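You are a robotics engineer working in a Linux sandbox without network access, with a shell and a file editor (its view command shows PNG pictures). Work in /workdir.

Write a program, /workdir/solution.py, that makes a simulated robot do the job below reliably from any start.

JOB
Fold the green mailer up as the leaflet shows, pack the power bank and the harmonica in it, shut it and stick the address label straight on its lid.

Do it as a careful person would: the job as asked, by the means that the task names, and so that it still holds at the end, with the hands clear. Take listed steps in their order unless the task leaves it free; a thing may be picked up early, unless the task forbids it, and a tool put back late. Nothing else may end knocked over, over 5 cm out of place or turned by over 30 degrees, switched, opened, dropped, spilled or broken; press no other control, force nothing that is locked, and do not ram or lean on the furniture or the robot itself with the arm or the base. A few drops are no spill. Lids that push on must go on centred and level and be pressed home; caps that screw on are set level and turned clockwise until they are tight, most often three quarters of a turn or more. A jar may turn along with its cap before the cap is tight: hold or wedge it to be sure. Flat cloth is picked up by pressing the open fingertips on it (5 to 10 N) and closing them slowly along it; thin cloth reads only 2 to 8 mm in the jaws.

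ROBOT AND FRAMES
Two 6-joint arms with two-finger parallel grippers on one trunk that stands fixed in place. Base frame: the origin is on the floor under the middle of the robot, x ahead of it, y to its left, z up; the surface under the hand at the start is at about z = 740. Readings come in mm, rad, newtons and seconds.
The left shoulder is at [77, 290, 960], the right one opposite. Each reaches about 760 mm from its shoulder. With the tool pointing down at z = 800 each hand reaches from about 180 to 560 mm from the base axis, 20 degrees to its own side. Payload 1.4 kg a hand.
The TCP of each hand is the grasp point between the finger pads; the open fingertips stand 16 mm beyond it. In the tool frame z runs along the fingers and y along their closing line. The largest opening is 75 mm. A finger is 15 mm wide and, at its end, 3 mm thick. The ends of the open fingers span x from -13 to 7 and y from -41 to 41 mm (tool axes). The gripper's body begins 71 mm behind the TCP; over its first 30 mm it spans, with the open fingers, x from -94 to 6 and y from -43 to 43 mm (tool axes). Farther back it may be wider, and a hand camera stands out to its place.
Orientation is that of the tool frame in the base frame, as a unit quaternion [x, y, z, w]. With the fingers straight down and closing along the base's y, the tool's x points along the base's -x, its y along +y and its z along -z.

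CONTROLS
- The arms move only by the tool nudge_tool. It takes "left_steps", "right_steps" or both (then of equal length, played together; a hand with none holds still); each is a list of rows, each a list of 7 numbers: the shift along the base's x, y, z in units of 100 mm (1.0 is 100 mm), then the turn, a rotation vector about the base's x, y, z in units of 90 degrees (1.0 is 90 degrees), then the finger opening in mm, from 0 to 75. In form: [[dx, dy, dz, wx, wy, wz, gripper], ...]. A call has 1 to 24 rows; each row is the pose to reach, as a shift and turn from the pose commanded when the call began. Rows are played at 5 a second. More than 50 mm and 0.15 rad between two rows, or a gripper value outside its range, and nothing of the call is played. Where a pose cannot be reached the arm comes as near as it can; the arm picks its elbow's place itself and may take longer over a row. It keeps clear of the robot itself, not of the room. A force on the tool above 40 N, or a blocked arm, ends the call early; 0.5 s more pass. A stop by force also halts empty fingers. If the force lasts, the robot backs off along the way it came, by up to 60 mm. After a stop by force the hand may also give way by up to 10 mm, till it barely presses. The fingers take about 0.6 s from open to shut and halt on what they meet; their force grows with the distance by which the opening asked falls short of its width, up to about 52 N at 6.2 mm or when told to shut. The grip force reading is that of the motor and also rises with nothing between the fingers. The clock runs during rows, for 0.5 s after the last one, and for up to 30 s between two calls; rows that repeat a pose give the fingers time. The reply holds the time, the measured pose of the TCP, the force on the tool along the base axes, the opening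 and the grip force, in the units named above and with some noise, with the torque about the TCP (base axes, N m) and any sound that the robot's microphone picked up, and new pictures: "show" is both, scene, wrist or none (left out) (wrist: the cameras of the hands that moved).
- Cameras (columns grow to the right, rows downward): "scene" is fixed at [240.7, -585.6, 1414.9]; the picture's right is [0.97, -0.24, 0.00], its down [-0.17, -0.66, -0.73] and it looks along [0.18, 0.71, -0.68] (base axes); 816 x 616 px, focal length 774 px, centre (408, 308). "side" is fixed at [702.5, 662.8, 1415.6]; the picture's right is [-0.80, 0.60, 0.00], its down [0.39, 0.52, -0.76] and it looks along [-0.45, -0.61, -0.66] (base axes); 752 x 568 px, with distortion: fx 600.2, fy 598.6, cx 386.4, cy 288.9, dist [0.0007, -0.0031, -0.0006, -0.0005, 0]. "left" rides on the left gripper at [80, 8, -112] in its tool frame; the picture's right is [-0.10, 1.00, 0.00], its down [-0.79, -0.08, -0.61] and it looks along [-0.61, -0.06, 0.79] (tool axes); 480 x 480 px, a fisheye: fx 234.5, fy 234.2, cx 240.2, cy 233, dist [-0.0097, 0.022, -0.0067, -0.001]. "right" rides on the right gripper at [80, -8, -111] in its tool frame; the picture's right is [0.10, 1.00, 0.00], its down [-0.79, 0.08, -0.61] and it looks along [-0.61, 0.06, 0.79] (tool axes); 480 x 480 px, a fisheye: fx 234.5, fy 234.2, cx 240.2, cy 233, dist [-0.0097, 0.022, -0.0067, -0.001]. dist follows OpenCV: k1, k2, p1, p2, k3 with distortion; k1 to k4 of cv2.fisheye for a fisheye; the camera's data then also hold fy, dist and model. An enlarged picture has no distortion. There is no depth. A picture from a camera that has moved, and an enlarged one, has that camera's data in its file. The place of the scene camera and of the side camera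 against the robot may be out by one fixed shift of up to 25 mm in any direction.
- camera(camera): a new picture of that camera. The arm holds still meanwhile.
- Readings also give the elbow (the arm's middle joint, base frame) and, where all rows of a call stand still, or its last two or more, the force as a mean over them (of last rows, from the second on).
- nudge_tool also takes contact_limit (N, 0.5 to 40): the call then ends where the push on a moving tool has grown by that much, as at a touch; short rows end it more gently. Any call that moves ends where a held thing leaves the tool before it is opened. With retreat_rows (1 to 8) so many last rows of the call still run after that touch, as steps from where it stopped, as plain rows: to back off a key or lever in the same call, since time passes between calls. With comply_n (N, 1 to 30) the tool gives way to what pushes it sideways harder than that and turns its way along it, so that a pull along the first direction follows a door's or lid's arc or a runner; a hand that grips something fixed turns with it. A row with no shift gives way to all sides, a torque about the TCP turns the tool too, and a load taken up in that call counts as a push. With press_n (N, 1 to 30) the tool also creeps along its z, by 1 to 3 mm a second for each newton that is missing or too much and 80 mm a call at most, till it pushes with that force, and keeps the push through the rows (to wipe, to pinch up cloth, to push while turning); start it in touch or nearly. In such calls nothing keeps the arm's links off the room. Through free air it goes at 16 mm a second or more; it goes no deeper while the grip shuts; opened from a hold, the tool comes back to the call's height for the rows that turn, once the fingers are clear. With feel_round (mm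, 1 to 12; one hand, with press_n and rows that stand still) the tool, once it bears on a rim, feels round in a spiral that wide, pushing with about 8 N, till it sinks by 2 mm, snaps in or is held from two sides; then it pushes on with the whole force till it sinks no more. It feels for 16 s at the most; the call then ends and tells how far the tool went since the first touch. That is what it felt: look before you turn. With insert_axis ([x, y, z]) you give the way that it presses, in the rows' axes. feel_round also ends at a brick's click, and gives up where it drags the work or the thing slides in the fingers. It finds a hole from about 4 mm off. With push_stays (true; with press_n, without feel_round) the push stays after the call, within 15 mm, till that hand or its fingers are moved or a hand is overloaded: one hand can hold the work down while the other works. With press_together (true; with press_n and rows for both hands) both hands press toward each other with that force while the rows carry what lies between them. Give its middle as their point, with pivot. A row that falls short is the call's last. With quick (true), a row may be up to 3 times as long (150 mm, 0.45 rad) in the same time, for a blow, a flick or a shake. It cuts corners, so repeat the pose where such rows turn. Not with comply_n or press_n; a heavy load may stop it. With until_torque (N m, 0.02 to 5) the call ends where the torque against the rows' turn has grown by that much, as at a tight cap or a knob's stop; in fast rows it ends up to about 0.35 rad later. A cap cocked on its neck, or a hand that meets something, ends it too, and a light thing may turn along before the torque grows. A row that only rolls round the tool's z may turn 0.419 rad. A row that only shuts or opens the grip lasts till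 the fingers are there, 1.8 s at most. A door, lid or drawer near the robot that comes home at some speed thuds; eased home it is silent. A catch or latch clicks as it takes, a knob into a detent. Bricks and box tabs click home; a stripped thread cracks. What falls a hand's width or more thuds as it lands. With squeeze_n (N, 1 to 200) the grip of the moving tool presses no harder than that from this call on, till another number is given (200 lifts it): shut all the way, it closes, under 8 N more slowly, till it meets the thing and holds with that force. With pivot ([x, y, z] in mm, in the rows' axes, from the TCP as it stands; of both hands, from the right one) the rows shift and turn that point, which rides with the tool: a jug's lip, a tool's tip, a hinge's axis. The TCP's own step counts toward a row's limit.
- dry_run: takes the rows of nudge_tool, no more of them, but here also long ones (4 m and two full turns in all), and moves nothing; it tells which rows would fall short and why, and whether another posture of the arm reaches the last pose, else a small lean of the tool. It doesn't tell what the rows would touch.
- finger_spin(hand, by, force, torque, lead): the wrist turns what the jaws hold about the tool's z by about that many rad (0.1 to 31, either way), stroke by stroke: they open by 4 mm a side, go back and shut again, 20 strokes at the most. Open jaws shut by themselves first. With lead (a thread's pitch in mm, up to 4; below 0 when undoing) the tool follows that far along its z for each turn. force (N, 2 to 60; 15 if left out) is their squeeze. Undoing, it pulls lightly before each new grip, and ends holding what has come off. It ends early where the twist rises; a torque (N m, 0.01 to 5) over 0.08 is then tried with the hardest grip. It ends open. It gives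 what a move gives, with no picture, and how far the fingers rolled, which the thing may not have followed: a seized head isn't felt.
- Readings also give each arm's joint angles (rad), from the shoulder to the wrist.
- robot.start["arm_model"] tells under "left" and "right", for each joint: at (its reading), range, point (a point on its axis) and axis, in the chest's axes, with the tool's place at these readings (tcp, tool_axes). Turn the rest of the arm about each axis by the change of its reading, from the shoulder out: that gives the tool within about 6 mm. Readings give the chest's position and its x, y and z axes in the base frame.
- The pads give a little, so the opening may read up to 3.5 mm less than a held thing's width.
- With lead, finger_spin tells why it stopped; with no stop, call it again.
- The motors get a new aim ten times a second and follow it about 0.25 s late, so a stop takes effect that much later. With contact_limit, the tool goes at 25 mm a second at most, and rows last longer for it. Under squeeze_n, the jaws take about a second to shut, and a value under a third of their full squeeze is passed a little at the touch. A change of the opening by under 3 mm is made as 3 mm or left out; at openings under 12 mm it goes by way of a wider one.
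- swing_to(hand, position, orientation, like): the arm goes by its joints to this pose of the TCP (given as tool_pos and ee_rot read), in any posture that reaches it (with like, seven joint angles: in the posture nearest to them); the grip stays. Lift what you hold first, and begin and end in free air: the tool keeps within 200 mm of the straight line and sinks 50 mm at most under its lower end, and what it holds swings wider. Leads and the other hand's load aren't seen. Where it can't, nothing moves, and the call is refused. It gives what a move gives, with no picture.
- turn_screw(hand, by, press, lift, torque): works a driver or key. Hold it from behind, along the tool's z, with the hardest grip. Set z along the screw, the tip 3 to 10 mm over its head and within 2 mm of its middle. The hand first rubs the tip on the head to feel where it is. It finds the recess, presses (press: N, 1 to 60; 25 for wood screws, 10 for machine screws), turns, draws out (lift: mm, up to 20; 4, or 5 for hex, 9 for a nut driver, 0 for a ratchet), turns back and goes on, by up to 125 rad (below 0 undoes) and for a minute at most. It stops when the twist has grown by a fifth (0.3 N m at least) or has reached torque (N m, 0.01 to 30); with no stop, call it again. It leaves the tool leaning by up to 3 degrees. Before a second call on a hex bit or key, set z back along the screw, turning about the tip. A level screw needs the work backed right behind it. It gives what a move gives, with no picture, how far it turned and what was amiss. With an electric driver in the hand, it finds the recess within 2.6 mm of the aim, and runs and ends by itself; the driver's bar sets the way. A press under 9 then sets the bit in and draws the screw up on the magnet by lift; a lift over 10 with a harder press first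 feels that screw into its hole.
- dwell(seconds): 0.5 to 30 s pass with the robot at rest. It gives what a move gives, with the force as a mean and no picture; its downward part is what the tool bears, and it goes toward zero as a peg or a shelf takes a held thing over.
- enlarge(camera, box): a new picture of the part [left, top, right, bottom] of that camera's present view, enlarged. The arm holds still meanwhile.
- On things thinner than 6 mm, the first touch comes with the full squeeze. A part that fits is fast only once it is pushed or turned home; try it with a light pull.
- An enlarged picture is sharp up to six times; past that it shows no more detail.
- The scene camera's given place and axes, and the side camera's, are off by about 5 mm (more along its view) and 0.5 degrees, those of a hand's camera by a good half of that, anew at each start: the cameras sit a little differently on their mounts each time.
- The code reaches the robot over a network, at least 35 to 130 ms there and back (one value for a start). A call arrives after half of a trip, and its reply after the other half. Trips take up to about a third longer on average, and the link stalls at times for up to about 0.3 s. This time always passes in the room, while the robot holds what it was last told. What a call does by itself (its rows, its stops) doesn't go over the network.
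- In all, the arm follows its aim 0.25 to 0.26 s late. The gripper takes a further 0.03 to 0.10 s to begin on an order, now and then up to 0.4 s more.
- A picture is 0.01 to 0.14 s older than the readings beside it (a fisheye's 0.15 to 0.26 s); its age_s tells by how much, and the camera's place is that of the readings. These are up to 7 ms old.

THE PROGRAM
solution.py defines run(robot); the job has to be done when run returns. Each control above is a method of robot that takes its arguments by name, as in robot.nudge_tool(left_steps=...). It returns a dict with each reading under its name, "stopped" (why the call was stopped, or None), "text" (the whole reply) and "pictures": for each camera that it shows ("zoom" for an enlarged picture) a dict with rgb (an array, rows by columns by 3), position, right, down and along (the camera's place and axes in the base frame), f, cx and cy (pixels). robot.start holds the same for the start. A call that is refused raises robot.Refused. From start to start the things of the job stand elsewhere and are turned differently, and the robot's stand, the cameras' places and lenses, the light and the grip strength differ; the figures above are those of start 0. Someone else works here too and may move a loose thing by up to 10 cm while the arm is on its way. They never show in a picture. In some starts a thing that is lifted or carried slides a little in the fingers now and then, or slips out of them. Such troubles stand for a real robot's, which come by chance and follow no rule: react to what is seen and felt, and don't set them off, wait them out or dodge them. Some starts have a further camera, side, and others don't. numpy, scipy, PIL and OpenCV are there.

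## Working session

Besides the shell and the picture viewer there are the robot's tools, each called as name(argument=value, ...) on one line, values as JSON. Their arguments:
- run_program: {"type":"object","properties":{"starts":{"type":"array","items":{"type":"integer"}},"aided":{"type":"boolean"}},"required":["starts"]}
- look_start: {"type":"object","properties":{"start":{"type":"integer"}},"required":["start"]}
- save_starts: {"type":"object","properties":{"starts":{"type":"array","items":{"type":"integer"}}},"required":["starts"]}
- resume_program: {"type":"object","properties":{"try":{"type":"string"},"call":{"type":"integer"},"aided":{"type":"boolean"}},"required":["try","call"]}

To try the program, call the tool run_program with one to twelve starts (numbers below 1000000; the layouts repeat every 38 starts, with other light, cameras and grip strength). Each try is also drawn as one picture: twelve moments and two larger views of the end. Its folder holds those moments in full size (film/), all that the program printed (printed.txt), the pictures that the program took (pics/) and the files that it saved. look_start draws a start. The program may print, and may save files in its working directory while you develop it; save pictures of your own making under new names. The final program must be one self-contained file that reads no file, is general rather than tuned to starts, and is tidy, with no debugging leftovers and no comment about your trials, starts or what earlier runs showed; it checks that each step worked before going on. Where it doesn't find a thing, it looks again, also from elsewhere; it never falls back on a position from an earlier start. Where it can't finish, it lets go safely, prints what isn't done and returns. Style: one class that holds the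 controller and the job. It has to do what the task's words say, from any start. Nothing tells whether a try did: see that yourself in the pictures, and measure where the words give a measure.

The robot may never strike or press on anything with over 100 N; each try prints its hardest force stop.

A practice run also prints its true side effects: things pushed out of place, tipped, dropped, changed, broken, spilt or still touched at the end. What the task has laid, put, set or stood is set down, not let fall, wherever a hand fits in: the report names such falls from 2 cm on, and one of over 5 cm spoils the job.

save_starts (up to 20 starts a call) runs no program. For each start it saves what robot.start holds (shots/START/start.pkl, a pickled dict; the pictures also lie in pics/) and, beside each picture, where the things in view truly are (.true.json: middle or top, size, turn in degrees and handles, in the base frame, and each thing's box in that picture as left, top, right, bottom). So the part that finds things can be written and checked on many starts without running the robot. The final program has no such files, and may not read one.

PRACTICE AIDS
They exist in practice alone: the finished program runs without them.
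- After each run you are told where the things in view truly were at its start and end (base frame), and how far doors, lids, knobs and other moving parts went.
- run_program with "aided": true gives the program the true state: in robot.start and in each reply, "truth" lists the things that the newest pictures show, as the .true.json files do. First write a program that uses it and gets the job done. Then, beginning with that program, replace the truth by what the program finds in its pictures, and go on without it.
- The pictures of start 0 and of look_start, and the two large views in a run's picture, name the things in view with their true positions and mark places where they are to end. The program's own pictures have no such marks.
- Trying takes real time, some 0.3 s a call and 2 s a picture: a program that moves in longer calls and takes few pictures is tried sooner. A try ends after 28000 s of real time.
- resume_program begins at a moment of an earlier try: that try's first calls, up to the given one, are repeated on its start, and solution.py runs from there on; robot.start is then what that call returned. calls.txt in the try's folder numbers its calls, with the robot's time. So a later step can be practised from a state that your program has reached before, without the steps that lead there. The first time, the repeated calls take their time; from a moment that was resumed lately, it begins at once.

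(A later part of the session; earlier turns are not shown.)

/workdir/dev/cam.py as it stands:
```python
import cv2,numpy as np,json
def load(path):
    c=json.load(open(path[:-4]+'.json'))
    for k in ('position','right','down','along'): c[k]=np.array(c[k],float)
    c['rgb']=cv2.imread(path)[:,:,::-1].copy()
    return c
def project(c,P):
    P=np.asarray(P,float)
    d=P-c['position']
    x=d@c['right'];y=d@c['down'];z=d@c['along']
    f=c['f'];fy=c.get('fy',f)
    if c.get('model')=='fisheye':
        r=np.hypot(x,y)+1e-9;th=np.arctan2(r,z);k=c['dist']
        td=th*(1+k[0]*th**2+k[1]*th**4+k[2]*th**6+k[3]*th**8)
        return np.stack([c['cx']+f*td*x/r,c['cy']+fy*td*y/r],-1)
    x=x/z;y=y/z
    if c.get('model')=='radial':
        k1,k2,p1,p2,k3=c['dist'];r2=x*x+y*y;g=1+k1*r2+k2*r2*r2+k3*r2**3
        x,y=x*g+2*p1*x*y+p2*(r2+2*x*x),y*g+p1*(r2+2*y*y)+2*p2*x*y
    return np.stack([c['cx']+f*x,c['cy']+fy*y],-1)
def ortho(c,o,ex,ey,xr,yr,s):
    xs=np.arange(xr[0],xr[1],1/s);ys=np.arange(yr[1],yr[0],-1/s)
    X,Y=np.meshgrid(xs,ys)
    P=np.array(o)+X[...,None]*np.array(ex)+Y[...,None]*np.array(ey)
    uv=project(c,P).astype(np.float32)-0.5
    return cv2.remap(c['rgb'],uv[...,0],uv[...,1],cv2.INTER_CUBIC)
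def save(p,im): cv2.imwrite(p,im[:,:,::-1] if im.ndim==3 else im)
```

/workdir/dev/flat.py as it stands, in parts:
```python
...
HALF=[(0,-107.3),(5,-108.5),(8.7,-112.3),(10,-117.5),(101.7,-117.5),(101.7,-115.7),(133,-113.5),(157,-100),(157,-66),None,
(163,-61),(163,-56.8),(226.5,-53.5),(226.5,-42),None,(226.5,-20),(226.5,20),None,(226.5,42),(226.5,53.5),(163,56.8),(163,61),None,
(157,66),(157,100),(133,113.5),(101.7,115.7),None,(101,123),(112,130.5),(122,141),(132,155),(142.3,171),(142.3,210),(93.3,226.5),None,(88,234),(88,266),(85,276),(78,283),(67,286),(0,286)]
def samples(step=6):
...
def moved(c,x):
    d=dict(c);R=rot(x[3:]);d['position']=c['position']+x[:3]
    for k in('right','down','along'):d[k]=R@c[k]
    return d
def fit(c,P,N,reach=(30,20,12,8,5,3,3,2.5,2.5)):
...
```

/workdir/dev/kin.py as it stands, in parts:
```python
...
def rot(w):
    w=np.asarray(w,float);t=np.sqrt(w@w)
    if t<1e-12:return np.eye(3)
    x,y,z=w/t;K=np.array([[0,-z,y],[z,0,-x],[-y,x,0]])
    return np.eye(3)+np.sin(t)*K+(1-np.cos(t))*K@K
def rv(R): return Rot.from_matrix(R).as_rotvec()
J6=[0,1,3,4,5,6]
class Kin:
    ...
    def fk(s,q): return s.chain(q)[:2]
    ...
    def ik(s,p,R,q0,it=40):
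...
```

```bash
cd /workdir/dev; cat > t3.py <<'E'
import pickle,numpy as np
from flat import *;from kin import *
np.set_printoptions(suppress=True,linewidth=160,precision=1,floatmode='fixed')
st,log=pickle.load(open('../runs/005_start0/log.pkl','rb'))
out=pickle.load(open('fits005.pkl','rb'))
K={h:Kin(st,h) for h in('left','right')}
def campose(c): return c['position'],Rot.from_matrix(np.stack([c['right'],c['down'],c['along']],1)).as_matrix()
prev={}
for h,q,c,x,good,e,n,pm,Rm,d0 in out:
    p0=np.array(st[h+'_tool_pos']);R0=Rot.from_quat(st[h+'_ee_rot']).as_matrix()
    cp,cR=campose(st['pictures'][h]);mp=R0.T@(cp-p0);mR=R0.T@cR
    def toq(c):
        cp,cR=campose(c);R=cR@mR.T;return K[h].ik(cp-R@mp,R,q)[0]
    qm=toq(c);qt=toq(moved(c,x))
    print(h[0],'q',np.degrees(qm),'err',np.degrees(qt-qm),'dq',np.degrees(qm-prev.get(h,qm)),np.degrees(qm-q)[[0,5]])
    prev[h]=qm
E
python3 t3.py
```

```text
l q [37.9 48.8 43.1 85.6 90.9 16.4] err [ 0.3 -1.3  0.3 -0.1  2.4 -0.4] dq [0.0 0.0 0.0 0.0 0.0 0.0] [ 0.0 -0.2]
l q [36.8 36.8 73.2 71.8 91.0  1.0] err [ 1.1  0.3 -1.8  3.2  2.4  0.5] dq [ -1.1 -11.9  30.1 -13.8   0.1 -15.5] [-0.0 -0.4]
l q [ 32.6  14.8 108.4  59.0  91.0  12.5] err [ 1.6  0.7 -1.9  2.2  2.4 -3.6] dq [ -4.1 -22.0  35.3 -12.8  -0.0  11.5] [-0.1  0.1]
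l q [ 42.1  42.4  69.1  82.0  70.5 -42.0] err [-0.2 -1.7  2.1 -2.5  3.4  0.7] dq [  9.4  27.6 -39.3  23.0 -20.5 -54.5] [-0.0 -0.3]
l q [21.6 31.2 79.7 71.1 88.5 -6.8] err [ 1.2 -0.4  0.1  1.3  0.7 -4.3] dq [-20.5 -11.2  10.6 -10.9  18.0  35.2] [-0.0  0.1]
l q [ 35.3   0.7 119.9  57.0  88.6 -23.5] err [-0.5 -0.0 -0.8  1.3  2.4 -0.7] dq [ 13.7 -30.4  40.2 -14.1   0.1 -16.6] [-0.0 -0.3]
l q [ 21.4  17.5 107.9  55.2  89.5  39.2] err [ 1.3 -1.3  0.5  0.9  1.7 -4.5] dq [-13.8  16.8 -12.1  -1.8   0.9  62.6] [-0.0  0.4]
l q [35.6 21.1 95.3 77.6 78.3  4.4] err [-0.4 -0.7 -0.1 -0.6  2.9 -0.1] dq [ 14.2   3.6 -12.6  22.4 -11.2 -34.8] [ 0.1 -0.3]
l q [32.4 19.8 95.2 67.2 89.1 60.3] err [ 1.1 -0.2 -0.5  1.9  0.6 -5.1] dq [ -3.3  -1.3  -0.1 -10.4  10.8  55.9] [-0.0  0.2]
l q [24.2 41.7 73.5 86.3 89.4 51.4] err [ 1.1 -0.8  0.4 -0.8  1.7 -0.9] dq [ -8.2  21.8 -21.7  19.2   0.3  -9.0] [-0.0 -0.2]
l q [ 30.4  23.8  85.9  73.5  86.8 -59.5] err [ 0.3 -0.3 -0.5  0.7  3.0 -0.5] dq [   6.2  -17.9   12.5  -12.8   -2.6 -110.8] [-0.1 -0.4]
l q [ 35.4  23.9  95.0  79.6  66.1 -29.0] err [ 0.1 -0.9  0.3 -0.3  3.7 -3.4] dq [  5.0   0.1   9.0   6.0 -20.7  30.5] [-0.0  0.0]
l q [ 33.0  19.4  92.2  71.9  83.7 -36.0] err [ 0.7 -0.1  0.0  2.3  0.3 -1.1] dq [-2.4 -4.6 -2.7 -7.7 17.6 -7.0] [-0.1 -0.1]
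l q [33.7 31.4 76.7 68.1 86.1  5.5] err [ 0.3 -1.0  0.2  1.4  2.1 -5.4] dq [  0.7  12.0 -15.5  -3.7   2.4  41.4] [0.0 0.2]
l q [20.2 17.2 98.3 62.0 90.3 61.9] err [ 1.2 -0.5 -0.3  1.2  1.3 -2.6] dq [-13.6 -14.2  21.5  -6.2   4.3  56.4] [-0.0  0.0]
l q [30.1 28.6 97.7 76.0 90.5 50.1] err [ 0.3 -1.3  0.0 -0.5  1.7 -0.7] dq [  9.9  11.4  -0.6  14.0   0.1 -11.8] [ 0.0 -0.2]
l q [ 37.7  15.0 108.7  55.4  87.7  -4.5] err [ 0.4 -0.4  0.0  1.8  3.2  0.9] dq [  7.6 -13.6  11.0 -20.6  -2.8 -54.6] [ 0.0 -0.5]
l q [ 39.7  17.9 105.4  58.0  65.0 -62.4] err [-0.1 -0.8  0.5 -0.9  3.6  0.6] dq [  2.0   2.9  -3.4   2.6 -22.7 -57.9] [-0.0 -0.5]
l q [34.7 20.5 88.4 64.6 88.8 44.5] err [ 1.4 -0.7  0.2  0.0  1.1 -4.7] dq [ -4.9   2.6 -17.0   6.7  23.8 106.9] [-0.1  0.2]
l q [28.9 39.0 83.2 83.3 77.4 50.4] err [ 1.2 -1.3 -0.5 -0.4  2.8 -2.3] dq [ -5.8  18.5  -5.2  18.7 -11.4   5.9] [ 0.0 -0.0]
l q [53.7 19.8 93.1 66.8 85.2 -7.5] err [-0.2  0.1  0.0  1.5  2.3  0.4] dq [ 24.8 -19.2  10.0 -16.5   7.8 -57.8] [ 0.0 -0.2]
l q [ 45.6   7.5 109.5  49.5  83.4 -35.9] err [ 1.2  0.1 -0.6  2.5  3.4  1.5] dq [ -8.1 -12.3  16.3 -17.3  -1.7 -28.4] [-0.1 -0.4]
r q [ 43.8  40.1  69.9  68.5  90.4 -38.8] err [-2.3  0.5 -0.3  0.5 -0.5 -2.6] dq [0.0 0.0 0.0 0.0 0.0 0.0] [ 0.0 -0.2]
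r q [47.6 29.8 90.3 65.3 99.0 78.8] err [-1.1  0.9 -0.1  1.0 -0.6 -5.6] dq [  3.9 -10.3  20.3  -3.2   8.6 117.6] [-0.1  0.4]
r q [ 36.8  28.7  86.8  65.6  91.4 -68.0] err [-1.0  2.0 -1.7  0.5 -0.4 -3.1] dq [ -10.9   -1.1   -3.5    0.4   -7.6 -146.8] [-0.0 -0.4]
r q [ 37.3  45.0  68.5  75.7  78.7 -61.5] err [-1.3  1.3 -1.5 -0.2  1.3 -4.7] dq [  0.5  16.3 -18.3  10.1 -12.7   6.5] [0.1 0.2]
r q [28.0 24.5 99.1 58.1 88.6 55.0] err [-0.9  0.8  0.0  0.8 -0.8 -5.1] dq [ -9.2 -20.5  30.6 -17.6   9.9 116.5] [0.0 0.3]
r q [ 34.2   5.4 119.9  46.1  89.9   2.5] err [-2.2  1.3 -0.2  0.5 -0.8 -3.1] dq [  6.2 -19.1  20.9 -12.0   1.3 -52.5] [-0.1 -0.4]
r q [37.2 40.8 69.0 68.3 90.1 65.8] err [-1.1  0.4  0.3  0.0 -0.3 -5.9] dq [  3.0  35.4 -51.0  22.1   0.2  63.4] [0.0 0.2]
r q [ 45.0  30.9  92.6  74.1 107.8 -35.2] err [-1.7  1.1 -0.5  0.3 -0.3 -3.0] dq [   7.8   -9.9   23.6    5.8   17.7 -101.0] [-0.1 -0.4]
r q [ 27.8  22.2 104.0  56.1  91.3  26.2] err [-1.2  1.0 -0.3  1.5  0.2 -5.8] dq [-17.1  -8.7  11.4 -18.0 -16.5  61.4] [0.0 0.2]
r q [ 46.9  32.7  86.2  69.3  97.9 -21.7] err [-1.9  1.0 -0.6 -0.1 -0.6 -2.7] dq [ 19.1  10.6 -17.8  13.3   6.6 -47.9] [-0.1 -0.3]
r q [ 22.1  18.5 107.3  56.2  91.3  67.3] err [-0.7  1.1 -0.4  1.2 -0.1 -5.4] dq [-24.8 -14.2  21.1 -13.1  -6.6  89.0] [0.0 0.3]
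r q [ 28.7  15.0 116.6  44.8  82.1  10.2] err [-1.8  1.6 -0.4  0.7 -0.1 -2.8] dq [  6.6  -3.5   9.3 -11.4  -9.2 -57.1] [-0.0 -0.3]
r q [29.0 36.6 69.3 71.1 88.5 35.7] err [-1.2  0.8 -0.3 -0.7 -1.0 -5.6] dq [  0.3  21.6 -47.3  26.3   6.4  25.5] [-0.0  0.2]
r q [38.6 52.7 44.7 85.9 93.3 37.1] err [-0.9  1.9 -1.9  0.9 -0.8 -3.7] dq [  9.7  16.1 -24.6  14.8   4.8   1.4] [ 0.0 -0.0]
r q [ 28.7   8.9 114.8  53.0  89.3  63.6] err [-0.5  1.8 -1.3  2.5  0.1 -5.3] dq [ -9.9 -43.8  70.1 -32.9  -3.9  26.6] [-0.0  0.2]
r q [ 24.2  23.7  89.6  56.6  87.4 -14.3] err [-1.2  1.2 -0.6  0.5 -0.5 -1.6] dq [ -4.5  14.8 -25.2   3.6  -1.9 -77.9] [-0.0 -0.5]
r q [ 18.1   1.1 120.3  55.8  86.7  33.1] err [-1.2  1.5 -0.4  0.5 -0.3 -6.5] dq [ -6.1 -22.6  30.6  -0.8  -0.7  47.3] [-0.0  0.3]
r q [ 46.7  49.2  57.1  78.5 105.1  21.4] err [-1.3  1.8 -2.0  0.2 -0.7 -3.3] dq [ 28.6  48.1 -63.1  22.6  18.4 -11.7] [-0.1 -0.2]
r q [29.9 40.2 69.4 67.3 89.3 60.0] err [-0.5  1.4 -1.0  2.1  0.2 -5.3] dq [-16.8  -9.0  12.3 -11.1 -15.9  38.6] [0.0 0.3]
r q [ 42.2  37.0  83.1  65.5  79.7 -13.7] err [-1.9  1.7 -1.3  0.7 -0.0 -2.3] dq [ 12.2  -3.2  13.7  -1.9  -9.6 -73.6] [ 0.1 -0.4]
r q [ 19.7  17.6  94.9  67.1  83.0 -10.1] err [-0.8  1.6 -0.5 -0.2 -1.1 -4.5] dq [-22.4 -19.4  11.8   1.6   3.3   3.6] [-0.1 -0.0]
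r q [ 19.9  35.5  82.9  66.9  84.7 -28.8] err [-1.3  1.6 -1.4  0.6 -0.8 -2.9] dq [  0.2  18.0 -11.9  -0.2   1.7 -18.7] [ 0.0 -0.3]
```

```bash
cd /workdir; cat > solution.py <<'E'
import numpy as np, pickle, os, sys
sys.path.insert(0,'/workdir/dev')
from cam import project
from kin import *
def run(robot):
    sc=robot.start['pictures']['scene']
    robot.swing_to(hand='right',position=[330,-60,1000],orientation=[0,1,0,0])
    robot.swing_to(hand='right',position=[200,-520,850],orientation=[0,1,0,0])
    log=[]
    p=np.array([380,60,880.])
    v=p+[0,0,0]-sc['position'];v/=np.linalg.norm(v)
    z=sc['down']-v*(v@sc['down']);z/=np.linalg.norm(z)
    x=-np.cross(z,v);x*=-np.sign(x[0])
    R0=np.stack([x,np.cross(z,x),z],1)
    for a,g in((0,75),(0,0),(90,0),(90,75),(-90,75),(-90,0)):
        R=R0@rot([0,0,np.radians(a)])
        try: r=robot.swing_to(hand='left',position=p.tolist(),orientation=Rot.from_matrix(R).as_quat().tolist())
        except robot.Refused as e: print(e);continue
        r=robot.nudge_tool(left_steps=[[0,0,0,0,0,0,g]]*5)
        u=project(sc,p-60*z)
        c=robot.enlarge(camera='scene',box=[int(u[0]-150),int(u[1]-113),int(u[0]+150),int(u[1]+113)])
        u=project(sc,p-15*z)
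        c2=robot.enlarge(camera='scene',box=[int(u[0]-66),int(u[1]-50),int(u[0]+66),int(u[1]+50)])
        log.append((a,g,r,c,c2))
        print(r['left_opening'])
    pickle.dump(log,open('log.pkl','wb'))
E
```

```text
(no output)
```

run_program(starts=[0])

```text
start 0: the program ran to its end; ended at 20 s after 26 calls; force stops 0; side effects: none; picture: runs/006_start0/film.png
truly, at the start (base frame, mm): green mailer middle [317.0, -29.0, 741.0], turned -80.0 degrees; power bank middle [453.0, 216.0, 749.0], turned 151.0 degrees; green mailer inside top [321.0, -28.0, 743.0], turned -80.0 degrees; harmonica middle [330.0, 402.0, 749.0], turned 77.0 degrees; address label middle [443.0, -248.0, 815.0], turned -102.0 degrees; green mailer front wall middle [231.0, -44.0, 741.0], turned to 0.0 degrees (shut 90.0, open 0.0); green mailer left wall top middle [289.0, 134.0, 741.0], turned to 0.0 degrees (shut 90.0, open 0.0); green mailer left inner wall middle [284.0, 165.0, 741.0], turned to 0.0 degrees (shut 90.0, open 0.0); green mailer left outer wall middle [295.0, 102.0, 741.0], turned to -0.0 degrees (shut 90.0, open 0.0); green mailer left back ear middle [381.0, 110.0, 741.0], turned to 0.0 degrees (shut 90.0, open 0.0); green mailer right front ear middle [253.0, -168.0, 741.0], turned to -0.0 degrees (shut 90.0, open 0.0); green mailer right outer wall middle [340.0, -159.0, 741.0], turned to -0.0 degrees (shut 90.0, open 0.0); green mailer left front ear middle [210.0, 81.0, 741.0], turned to -0.0 degrees (shut 90.0, open 0.0); green mailer back wall middle [404.0, -14.0, 741.0], turned to -0.0 degrees (shut 90.0, open 0.0); green mailer right wall top middle [345.0, -191.0, 741.0], turned to 0.0 degrees (shut 90.0, open 0.0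); green mailer right back ear middle [424.0, -138.0, 741.0], turned to 0.0 degrees (shut 90.0, open 0.0)
truly, at the end (base frame, mm): green mailer middle [317.0, -29.0, 741.0], turned -80.0 degrees; power bank middle [453.0, 216.0, 749.0], turned 151.0 degrees; green mailer inside top [321.0, -28.0, 743.0], turned -80.0 degrees; harmonica middle [330.0, 402.0, 749.0], turned 77.0 degrees; address label middle [443.0, -248.0, 815.0], turned -102.0 degrees; green mailer left back ear middle [381.0, 110.0, 741.0], turned to 0.0 degrees (shut 90.0, open 0.0); green mailer back wall middle [404.0, -14.0, 741.0], turned to -0.0 degrees (shut 90.0, open 0.0); green mailer left outer wall middle [295.0, 102.0, 741.0], turned to -0.0 degrees (shut 90.0, open 0.0); green mailer left lid wing middle [471.0, 113.0, 741.0], turned to 0.0 degrees (shut 90.0, open 0.0); green mailer left wall top middle [289.0, 134.0, 741.0], turned to 0.0 degrees (shut 90.0, open 0.0); green mailer lid middle [489.0, 1.0, 741.0], turned to -0.0 degrees (shut 90.0, open 0.0); green mailer left inner wall middle [284.0, 165.0, 741.0], turned to 0.0 degrees (shut 90.0, open 0.0); green mailer left front ear middle [210.0, 81.0, 741.0], turned to -0.0 degrees (shut 90.0, open 0.0); green mailer front wall middle [231.0, -44.0, 741.0], turned to 0.0 degrees (shut 90.0, open 0.0); green mailer tuck flap middle [571.0, 15.0, 741.0], turned to -0.0 degrees (shut 90.0, open 0.0); green mailer right back ear middle [424.0, -138.0, 741.0], turned to 0.0 degrees (shut 90.0, open 0.0)
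truly, parts that move: green mailer front wall turns from 90 (shut) to 0 (open) degrees: 0 at the start, 0 to 0 on the way, 0 at the end; green mailer left wall top turns from 90 (shut) to 0 (open) degrees: 0 at the start, 0 to 0 on the way, 0 at the end; green mailer left inner wall turns from 90 (shut) to 0 (open) degrees: 0 at the start, 0 to 0 on the way, 0 at the end; green mailer left outer wall turns from 90 (shut) to 0 (open) degrees: -0 at the start, -0 to -0 on the way, -0 at the end; green mailer left back ear turns from 90 (shut) to 0 (open) degrees: 0 at the start, 0 to 0 on the way, 0 at the end; green mailer right front ear turns from 90 (shut) to 0 (open) degrees: -0 at the start, -0 to -0 on the way, -0 at the end; green mailer right outer wall turns from 90 (shut) to 0 (open) degrees: -0 at the start, -0 to -0 on the way, -0 at the end; green mailer left front ear turns from 90 (shut) to 0 (open) degrees: -0 at the start, -0 to -0 on the way, -0 at the end
75.0
0.0
0.0
75.0
75.0
0.0
```

```bash
cd /workdir/dev; cat > t4.py <<'E'
import pickle,numpy as np,cv2
from cam import *;from kin import *
log=pickle.load(open('../runs/006_start0/log.pkl','rb'))
ims=[]
for i,pl in((1,0),(2,1),(4,1)):
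    a,g,r,c,c2=log[i]
    p=np.array(r['left_tool_pos']);R=Rot.from_quat(r['left_ee_rot']).as_matrix()
    z=c['pictures']['zoom'];S=2.6
    im=ortho(z,p,R[:,pl],-R[:,2],(-120,120),(-40,200),S)
    im=(255*np.clip(im/255.*1.6,0,1)**0.55).astype(np.uint8)
    for v in range(-120,121,20):
        cv2.line(im,(int((v+120)*S),0),(int((v+120)*S),im.shape[0]),(255,0,0) if v==0 else (0,160,255),1) if v%40==0 else 0
    for v in range(-40,200,40):
        cv2.line(im,(0,int((200-v)*S)),(im.shape[1],int((200-v)*S)),(255,0,0) if v==0 else (0,160,255),1)
    ims.append(im)
ims2=[]
for i,pl in((1,0),(2,1),(4,1)):
    a,g,r,c,c2=log[i]
    p=np.array(r['left_tool_pos']);R=Rot.from_quat(r['left_ee_rot']).as_matrix()
    z=c2['pictures']['zoom'];S=5.2
    im=ortho(z,p,R[:,pl],-R[:,2],(-60,60),(-30,70),S)
    im=(255*np.clip(im/255.*1.6,0,1)**0.55).astype(np.uint8)
    for v in range(-60,61,20):
        cv2.line(im,(int((v+60)*S),0),(int((v+60)*S),im.shape[0]),(255,0,0) if v==0 else (0,160,255),1)
    for v in range(-20,70,20):
        cv2.line(im,(0,int((70-v)*S)),(im.shape[1],int((70-v)*S)),(255,0,0) if v==0 else (0,160,255),1)
    ims2.append(im[:,:624])
save('../view/a.png',np.vstack([np.hstack([i[:,:624] for i in ims]),np.hstack(ims2)]))
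E
python3 t4.py
```

```text
(no output)
```

View /workdir/view/a.png

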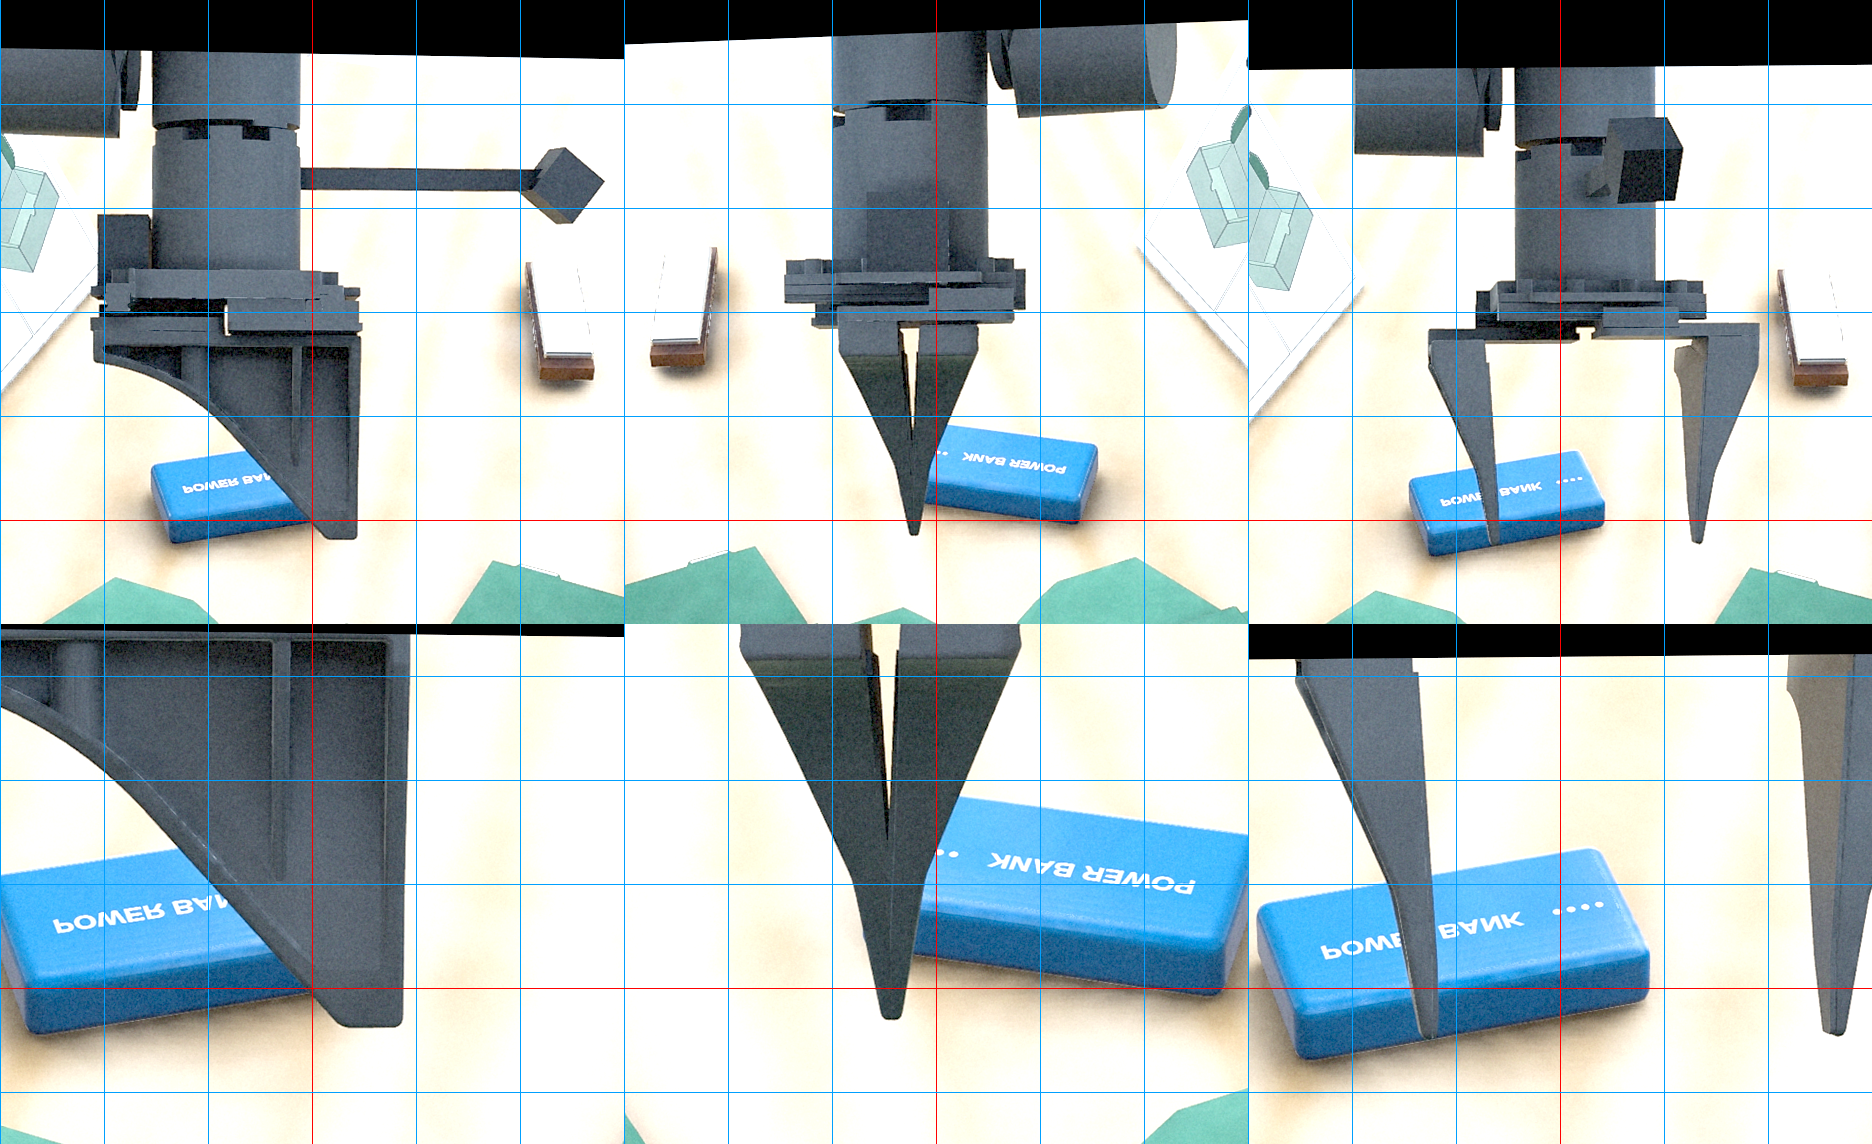

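```bash
cd /workdir
cat > solution.py <<'E'
import numpy as np, pickle, os, sys
sys.path.insert(0,'/workdir/dev')
from kin import *
DOWN=np.diag([-1.,1,-1])
def R_(yaw=0): return rot([0,0,np.radians(yaw)])@DOWN
class C:
    def __init__(s,robot):
        s.r=robot;s.last=robot.start;s.log=[]
        s.K={h:Kin(robot.start,h) for h in('left','right')}
        s.cmd={h:s.meas(h) for h in('left','right')}
        s.q={h:np.array(s.last[h+'_joint angles'])[J6] for h in s.K}
    def meas(s,h): return np.array(s.last[h+'_tool_pos']),Rot.from_quat(s.last[h+'_ee_rot']).as_matrix()
    def goq(s,h,q,**kw):
        p0,R0=s.cmd[h];q0=s.q[h]
        p,R=s.K[h].fk(q)
        n=min(21,int(max(np.linalg.norm(p-p0)/25,np.linalg.norm(rv(R@R0.T))/0.11))+2)
        rows=[]
        for k in range(1,n+3):
            p,R=s.K[h].fk(q0+(q-q0)*min(1,k/n))
            rows.append([*((p-p0)/100),*(rv(R@R0.T)/(np.pi/2)),0])
        s.last=s.r.nudge_tool(**{h+'_steps':[[float(v) for v in r] for r in rows]},**kw)
        s.cmd[h]=(p,R);s.q[h]=q
        s.rec(h,s.last)
        if s.last['stopped']:print('STOP',s.last['stopped'])
    def rec(s,h,r):
        d={k:v for k,v in r.items()};d['hand']=h;d['cmd']=s.cmd[h];d['qc']=s.q[h];s.log.append(d)
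    def ok(s,h,q):
        K=s.K[h];p,R=K.fk(q)
        return (q>K.lim[:,0]+.15).all() and (q<K.lim[:,1]-.15).all() and p[2]>775 and R[2,2]<-.78 and 270<p[0]<500 and abs(p[1])<160
def run(robot):
    c=C(robot)
    rng=np.random.default_rng(1)
    for h,sg in(('left',1),('right',-1)):
        o='right' if h=='left' else 'left'
        c.goq(o,c.K[o].ik([280,-sg*380,980],R_(),c.q[o])[0])
        c.goq(h,c.K[h].ik([350,sg*100,900],R_(-sg*30),c.q[h])[0])
        for k in range(32):
            while True:
                if k%4==0:
                    p=[rng.uniform(300,480),sg*rng.uniform(-30,150),rng.uniform(790,890)]
                    a=rng.uniform(0,2*np.pi)
                    R=rot(np.radians(rng.uniform(0,35))*np.array([np.cos(a),np.sin(a),0]))@R_(rng.uniform(-60,60)-sg*30)
                    q,e=c.K[h].ik(p,R,c.q[h])
                    if e>1:continue
                else: q=c.q[h]+np.radians(rng.uniform(-1,1,6)*np.array([4,4,4,8,8,12]))*(0.5 if k%4==3 else 1)
                if c.ok(h,q) and abs(q-c.q[h]).max()<1.7:break
            c.goq(h,q,show='wrist')
    pickle.dump((robot.start,c.log),open('log.pkl','wb'))
E
```

```text
(no output)
```

run_program(starts=[28,22])

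```text
start 28: the program ran to its end; ended at 130 s after 68 calls; force stops 0; side effects: none; picture: runs/007_start28/film.png
truly, at the start (base frame, mm): green mailer middle [442.0, -14.0, 741.0], turned -89.0 degrees; power bank middle [601.0, 233.0, 749.0], turned -97.0 degrees; green mailer inside top [446.0, -14.0, 743.0], turned -89.0 degrees; harmonica middle [452.0, 264.0, 749.0], turned -114.0 degrees; address label middle [607.0, -338.0, 815.0], turned -122.0 degrees; green mailer right front ear middle [357.0, -141.0, 741.0], turned to -0.0 degrees (shut 90.0, open 0.0); green mailer front wall middle [354.0, -15.0, 741.0], turned to 0.0 degrees (shut 90.0, open 0.0); green mailer right outer wall middle [444.0, -146.0, 741.0], turned to -0.0 degrees (shut 90.0, open 0.0); green mailer right wall top middle [444.0, -179.0, 741.0], turned to 0.0 degrees (shut 90.0, open 0.0); green mailer right inner wall middle [445.0, -211.0, 741.0], turned to 0.0 degrees (shut 90.0, open 0.0); green mailer left front ear middle [353.0, 111.0, 741.0], turned to -0.0 degrees (shut 90.0, open 0.0); green mailer right back ear middle [530.0, -139.0, 741.0], turned to 0.0 degrees (shut 90.0, open 0.0); green mailer back wall middle [530.0, -13.0, 741.0], turned to -0.0 degrees (shut 90.0, open 0.0); green mailer left outer wall middle [440.0, 119.0, 741.0], turned to -0.0 degrees (shut 90.0, open 0.0); green mailer left wall top middle [439.0, 151.0, 741.0], turned to 0.0 degrees (shut 90.0, open 0.0); green mailer left back ear middle [526.0, 113.0, 741.0], turned to 0.0 degrees (shut 90.0, open 0.0)
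truly, at the end (base frame, mm): green mailer middle [442.0, -14.0, 741.0], turned -89.0 degrees; power bank middle [601.0, 233.0, 749.0], turned -97.0 degrees; green mailer inside top [446.0, -14.0, 743.0], turned -89.0 degrees; harmonica middle [452.0, 264.0, 749.0], turned -114.0 degrees; address label middle [607.0, -338.0, 815.0], turned -122.0 degrees; green mailer front wall middle [354.0, -15.0, 741.0], turned to 0.0 degrees (shut 90.0, open 0.0); green mailer left front ear middle [353.0, 111.0, 741.0], turned to -0.0 degrees (shut 90.0, open 0.0); green mailer right front ear middle [357.0, -141.0, 741.0], turned to -0.0 degrees (shut 90.0, open 0.0); green mailer left outer wall middle [440.0, 119.0, 741.0], turned to -0.0 degrees (shut 90.0, open 0.0); green mailer right outer wall middle [444.0, -146.0, 741.0], turned to -0.0 degrees (shut 90.0, open 0.0); green mailer left wall top middle [439.0, 151.0, 741.0], turned to 0.0 degrees (shut 90.0, open 0.0); green mailer back wall middle [530.0, -13.0, 741.0], turned to -0.0 degrees (shut 90.0, open 0.0); green mailer right wall top middle [444.0, -179.0, 741.0], turned to 0.0 degrees (shut 90.0, open 0.0); green mailer left inner wall middle [438.0, 183.0, 741.0], turned to 0.0 degrees (shut 90.0, open 0.0); green mailer left back ear middle [526.0, 113.0, 741.0], turned to 0.0 degrees (shut 90.0, open 0.0); green mailer right inner wall middle [445.0, -211.0, 741.0], turned to 0.0 degrees (shut 90.0, open 0.0)
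truly, parts that move: green mailer right front ear turns from 90 (shut) to 0 (open) degrees: -0 at the start, -0 to -0 on the way, -0 at the end; green mailer front wall turns from 90 (shut) to 0 (open) degrees: 0 at the start, 0 to 0 on the way, 0 at the end; green mailer right outer wall turns from 90 (shut) to 0 (open) degrees: -0 at the start, -0 to -0 on the way, -0 at the end; green mailer right wall top turns from 90 (shut) to 0 (open) degrees: 0 at the start, 0 to 0 on the way, 0 at the end; green mailer right inner wall turns from 90 (shut) to 0 (open) degrees: 0 at the start, 0 to 0 on the way, 0 at the end; green mailer left front ear turns from 90 (shut) to 0 (open) degrees: -0 at the start, -0 to -0 on the way, -0 at the end; green mailer right back ear turns from 90 (shut) to 0 (open) degrees: 0 at the start, 0 to 0 on the way, 0 at the end; green mailer back wall turns from 90 (shut) to 0 (open) degrees: -0 at the start, -0 to -0 on the way, -0 at the end

start 22: the program ran to its end; ended at 130 s after 68 calls; force stops 0; side effects: none; picture: runs/007_start22/film.png
truly, at the start (base frame, mm): green mailer middle [433.0, -18.0, 741.0], turned -85.0 degrees; power bank middle [643.0, 251.0, 749.0], turned -94.0 degrees; green mailer inside top [437.0, -18.0, 743.0], turned -85.0 degrees; harmonica middle [398.0, 368.0, 749.0], turned 136.0 degrees; address label middle [523.0, -353.0, 815.0], turned -76.0 degrees; label feeder middle [562.0, -344.0, 777.0], turned -76.0 degrees; green mailer right inner wall middle [452.0, -214.0, 741.0], turned to 0.0 degrees (shut 90.0, open 0.0); green mailer right front ear middle [359.0, -152.0, 741.0], turned to -0.0 degrees (shut 90.0, open 0.0); green mailer right wall top middle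 [449.0, -182.0, 741.0], turned to 0.0 degrees (shut 90.0, open 0.0); green mailer left inner wall middle [415.0, 178.0, 741.0], turned to 0.0 degrees (shut 90.0, open 0.0); green mailer right outer wall middle [446.0, -150.0, 741.0], turned to -0.0 degrees (shut 90.0, open 0.0)
truly, at the end (base frame, mm): green mailer middle [433.0, -18.0, 741.0], turned -85.0 degrees; power bank middle [643.0, 251.0, 749.0], turned -94.0 degrees; green mailer inside top [437.0, -18.0, 743.0], turned -85.0 degrees; harmonica middle [398.0, 368.0, 749.0], turned 136.0 degrees; address label middle [523.0, -353.0, 815.0], turned -76.0 degrees; green mailer front wall middle [346.0, -27.0, 741.0], turned to 0.0 degrees (shut 90.0, open 0.0); green mailer left front ear middle [335.0, 99.0, 741.0], turned to -0.0 degrees (shut 90.0, open 0.0); green mailer left outer wall middle [421.0, 114.0, 741.0], turned to -0.0 degrees (shut 90.0, open 0.0); green mailer right front ear middle [359.0, -152.0, 741.0], turned to -0.0 degrees (shut 90.0, open 0.0); green mailer left wall top middle [418.0, 146.0, 741.0], turned to 0.0 degrees (shut 90.0, open 0.0); green mailer left inner wall middle [415.0, 178.0, 741.0], turned to 0.0 degrees (shut 90.0, open 0.0); green mailer right outer wall middle [446.0, -150.0, 741.0], turned to -0.0 degrees (shut 90.0, open 0.0); green mailer back wall middle [521.0, -10.0, 741.0], turned to -0.0 degrees (shut 90.0, open 0.0); green mailer left back ear middle [508.0, 116.0, 741.0], turned to 0.0 degrees (shut 90.0, open 0.0); green mailer right wall top middle [449.0, -182.0, 741.0], turned to 0.0 degrees (shut 90.0, open 0.0); green mailer right inner wall middle [452.0, -214.0, 741.0], turned to 0.0 degrees (shut 90.0, open 0.0)
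truly, parts that move: green mailer right inner wall turns from 90 (shut) to 0 (open) degrees: 0 at the start, 0 to 0 on the way, 0 at the end; green mailer right front ear turns from 90 (shut) to 0 (open) degrees: -0 at the start, -0 to -0 on the way, -0 at the end; green mailer right wall top turns from 90 (shut) to 0 (open) degrees: 0 at the start, 0 to 0 on the way, 0 at the end; green mailer left inner wall turns from 90 (shut) to 0 (open) degrees: 0 at the start, 0 to 0 on the way, 0 at the end; green mailer right outer wall turns from 90 (shut) to 0 (open) degrees: -0 at the start, -0 to -0 on the way, -0 at the end; green mailer right back ear turns from 90 (shut) to 0 (open) degrees: 0 at the start, 0 to 0 on the way, 0 at the end; green mailer front wall turns from 90 (shut) to 0 (open) degrees: 0 at the start, 0 to 0 on the way, 0 at the end; green mailer left front ear turns from 90 (shut) to 0 (open) degrees: -0 at the start, -0 to -0 on the way, -0 at the end
```

```bash
cd /workdir; ls runs
```

```text
003_start0
004_start0
005_start0
006_start0
007_start22
007_start28
```

```bash
cd /workdir/dev; cat > t5.py <<'E'
import pickle,numpy as np
from flat import *;from kin import *;from cam import *
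np.set_printoptions(suppress=True,linewidth=160,precision=2,floatmode='fixed')
P0,N0,ID=samples()
data=[]
for run,(bx,by,yaw) in(('007_start28',(442,-14,-88.8)),('007_start22',(433.3,-18.3,-84.7))):
    st,log=pickle.load(open(f'../runs/{run}/log.pkl','rb'))
    Rb=rot([0,0,np.radians(yaw)]);P=P0@Rb.T+[bx,by,743];N=N0@Rb.T
    for k,d in enumerate(log):
        if not d.get('pictures'):continue
        h=d['hand'];c=d['pictures'][h]
        x,good,f0,e,n=fit(c,P,N)
        c={k:v for k,v in c.items() if k!='rgb'}
        data.append(dict(run=run,h=h,k=k,c=c,x=x,good=good,f0=f0,e=e,n=n,P=P,N=N))
print([int(d['good'].sum()) for d in data])
# linear bundle: per-sample normal offset + f scale + per picture pose (schur)
nP=len(P0);A=np.zeros((nP+2,nP+2));b=np.zeros(nP+2)
for d in data:
    g=d['good']
    if g.sum()<60:continue
    def r(x,dn=0,df=1,px=0):
        c=moved(d['c'],x);c['f']*=df;c['fy']*=df
        return (((project(c,d['P']+dn*d['N'])-d['e'])*d['n']).sum(1)+px)[g]
    f0=r(d['x']);J=np.stack([(r(d['x']+h)-f0)/h.sum() for h in np.diag([.1,.1,.1,1e-4,1e-4,1e-4])],1)
    B=np.zeros((g.sum(),nP+2));B[np.arange(g.sum()),np.nonzero(g)[0]]=(r(d['x'],.1)-f0)/.1
    B[:,nP]=(r(d['x'],0,1.001)-f0)/.1;B[:,nP+1]=1
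    Q=np.eye(g.sum())-J@np.linalg.pinv(J)
    A+=B.T@Q@B;b+=B.T@Q@f0
S=np.zeros((nP+2,nP//2+2));S[np.arange(nP),np.arange(nP)%(nP//2)]=1;S[nP,-2]=S[nP+1,-1]=1
s=-np.linalg.solve(S.T@A@S+np.eye(nP//2+2)*.3,S.T@b)
print('f%',s[-2],'px',s[-1])
for k in np.unique(ID): print(HALF[k],HALF[k+1],s[:nP//2][ID[:nP//2]==k])
pickle.dump(data,open('fits007.pkl','wb'))
E
python3 t5.py
```

```text
[114, 120, 117, 119, 166, 145, 146, 144, 156, 152, 166, 179, 129, 137, 166, 157, 121, 131, 135, 125, 125, 132, 141, 138, 110, 111, 110, 107, 124, 116, 128, 128, 133, 135, 122, 120, 158, 157, 149, 150, 132, 150, 150, 152, 123, 114, 127, 126, 153, 156, 159, 159, 115, 127, 138, 139, 132, 124, 126, 129, 170, 169, 171, 171, 133, 148, 142, 145, 167, 140, 138, 135, 156, 143, 171, 177, 146, 140, 162, 172, 136, 154, 139, 134, 124, 142, 126, 130, 135, 103, 116, 117, 140, 138, 140, 137, 140, 154, 138, 137, 168, 165, 160, 156, 149, 158, 160, 162, 137, 129, 141, 145, 159, 161, 162, 165, 138, 144, 146, 144, 145, 137, 135, 152, 182, 182, 179, 180]
f% 0.050519412559569 px -0.19377914977273503
(10, -117.5) (101.7, -117.5) [0.35 0.38 0.32 0.35 0.39 0.41 0.39 0.35 0.32 0.37 0.38 0.36 0.38 0.33]
(101.7, -115.7) (133, -113.5) [0.22 0.20 0.23 0.12]
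(133, -113.5) (157, -100) [-0.68 -0.66 -0.63]
(157, -100) (157, -66) [-0.69 -0.70 -0.69 -0.75 -0.82]
(163, -56.8) (226.5, -53.5) [0.01 0.18 0.18 0.15 0.08 0.08 0.08 0.10 0.08]
(226.5, -53.5) (226.5, -42) [-0.26]
(226.5, -20) (226.5, 20) [-0.30 -0.39 -0.36 -0.39 -0.42 -0.32]
(226.5, 42) (226.5, 53.5) [-0.35]
(226.5, 53.5) (163, 56.8) [0.55 0.59 0.58 0.62 0.60 0.52 0.43 0.22 0.01]
(157, 66) (157, 100) [-0.87 -0.79 -0.80 -0.84 -0.86]
(157, 100) (133, 113.5) [-0.26 -0.34 -0.42]
(133, 113.5) (101.7, 115.7) [ 0.48  0.49  0.34 -0.20]
(101, 123) (112, 130.5) [0.63]
(112, 130.5) (122, 141) [1.45]
(122, 141) (132, 155) [1.61 1.63]
(132, 155) (142.3, 171) [1.21 0.68]
(142.3, 171) (142.3, 210) [-0.36 -0.18 -0.18 -0.18 -0.37]
(142.3, 210) (93.3, 226.5) [-0.10  0.16  0.39  0.57  0.61  0.62  0.89]
(88, 234) (88, 266) [ 0.26 -0.03 -0.04 -0.27]
(88, 266) (85, 276) [-0.63]
(85, 276) (78, 283) [-0.62]
(78, 283) (67, 286) [0.21]
(67, 286) (0, 286) [0.19 0.41 0.37 0.40 0.39 0.24 0.19 0.17 0.16 0.02]
```

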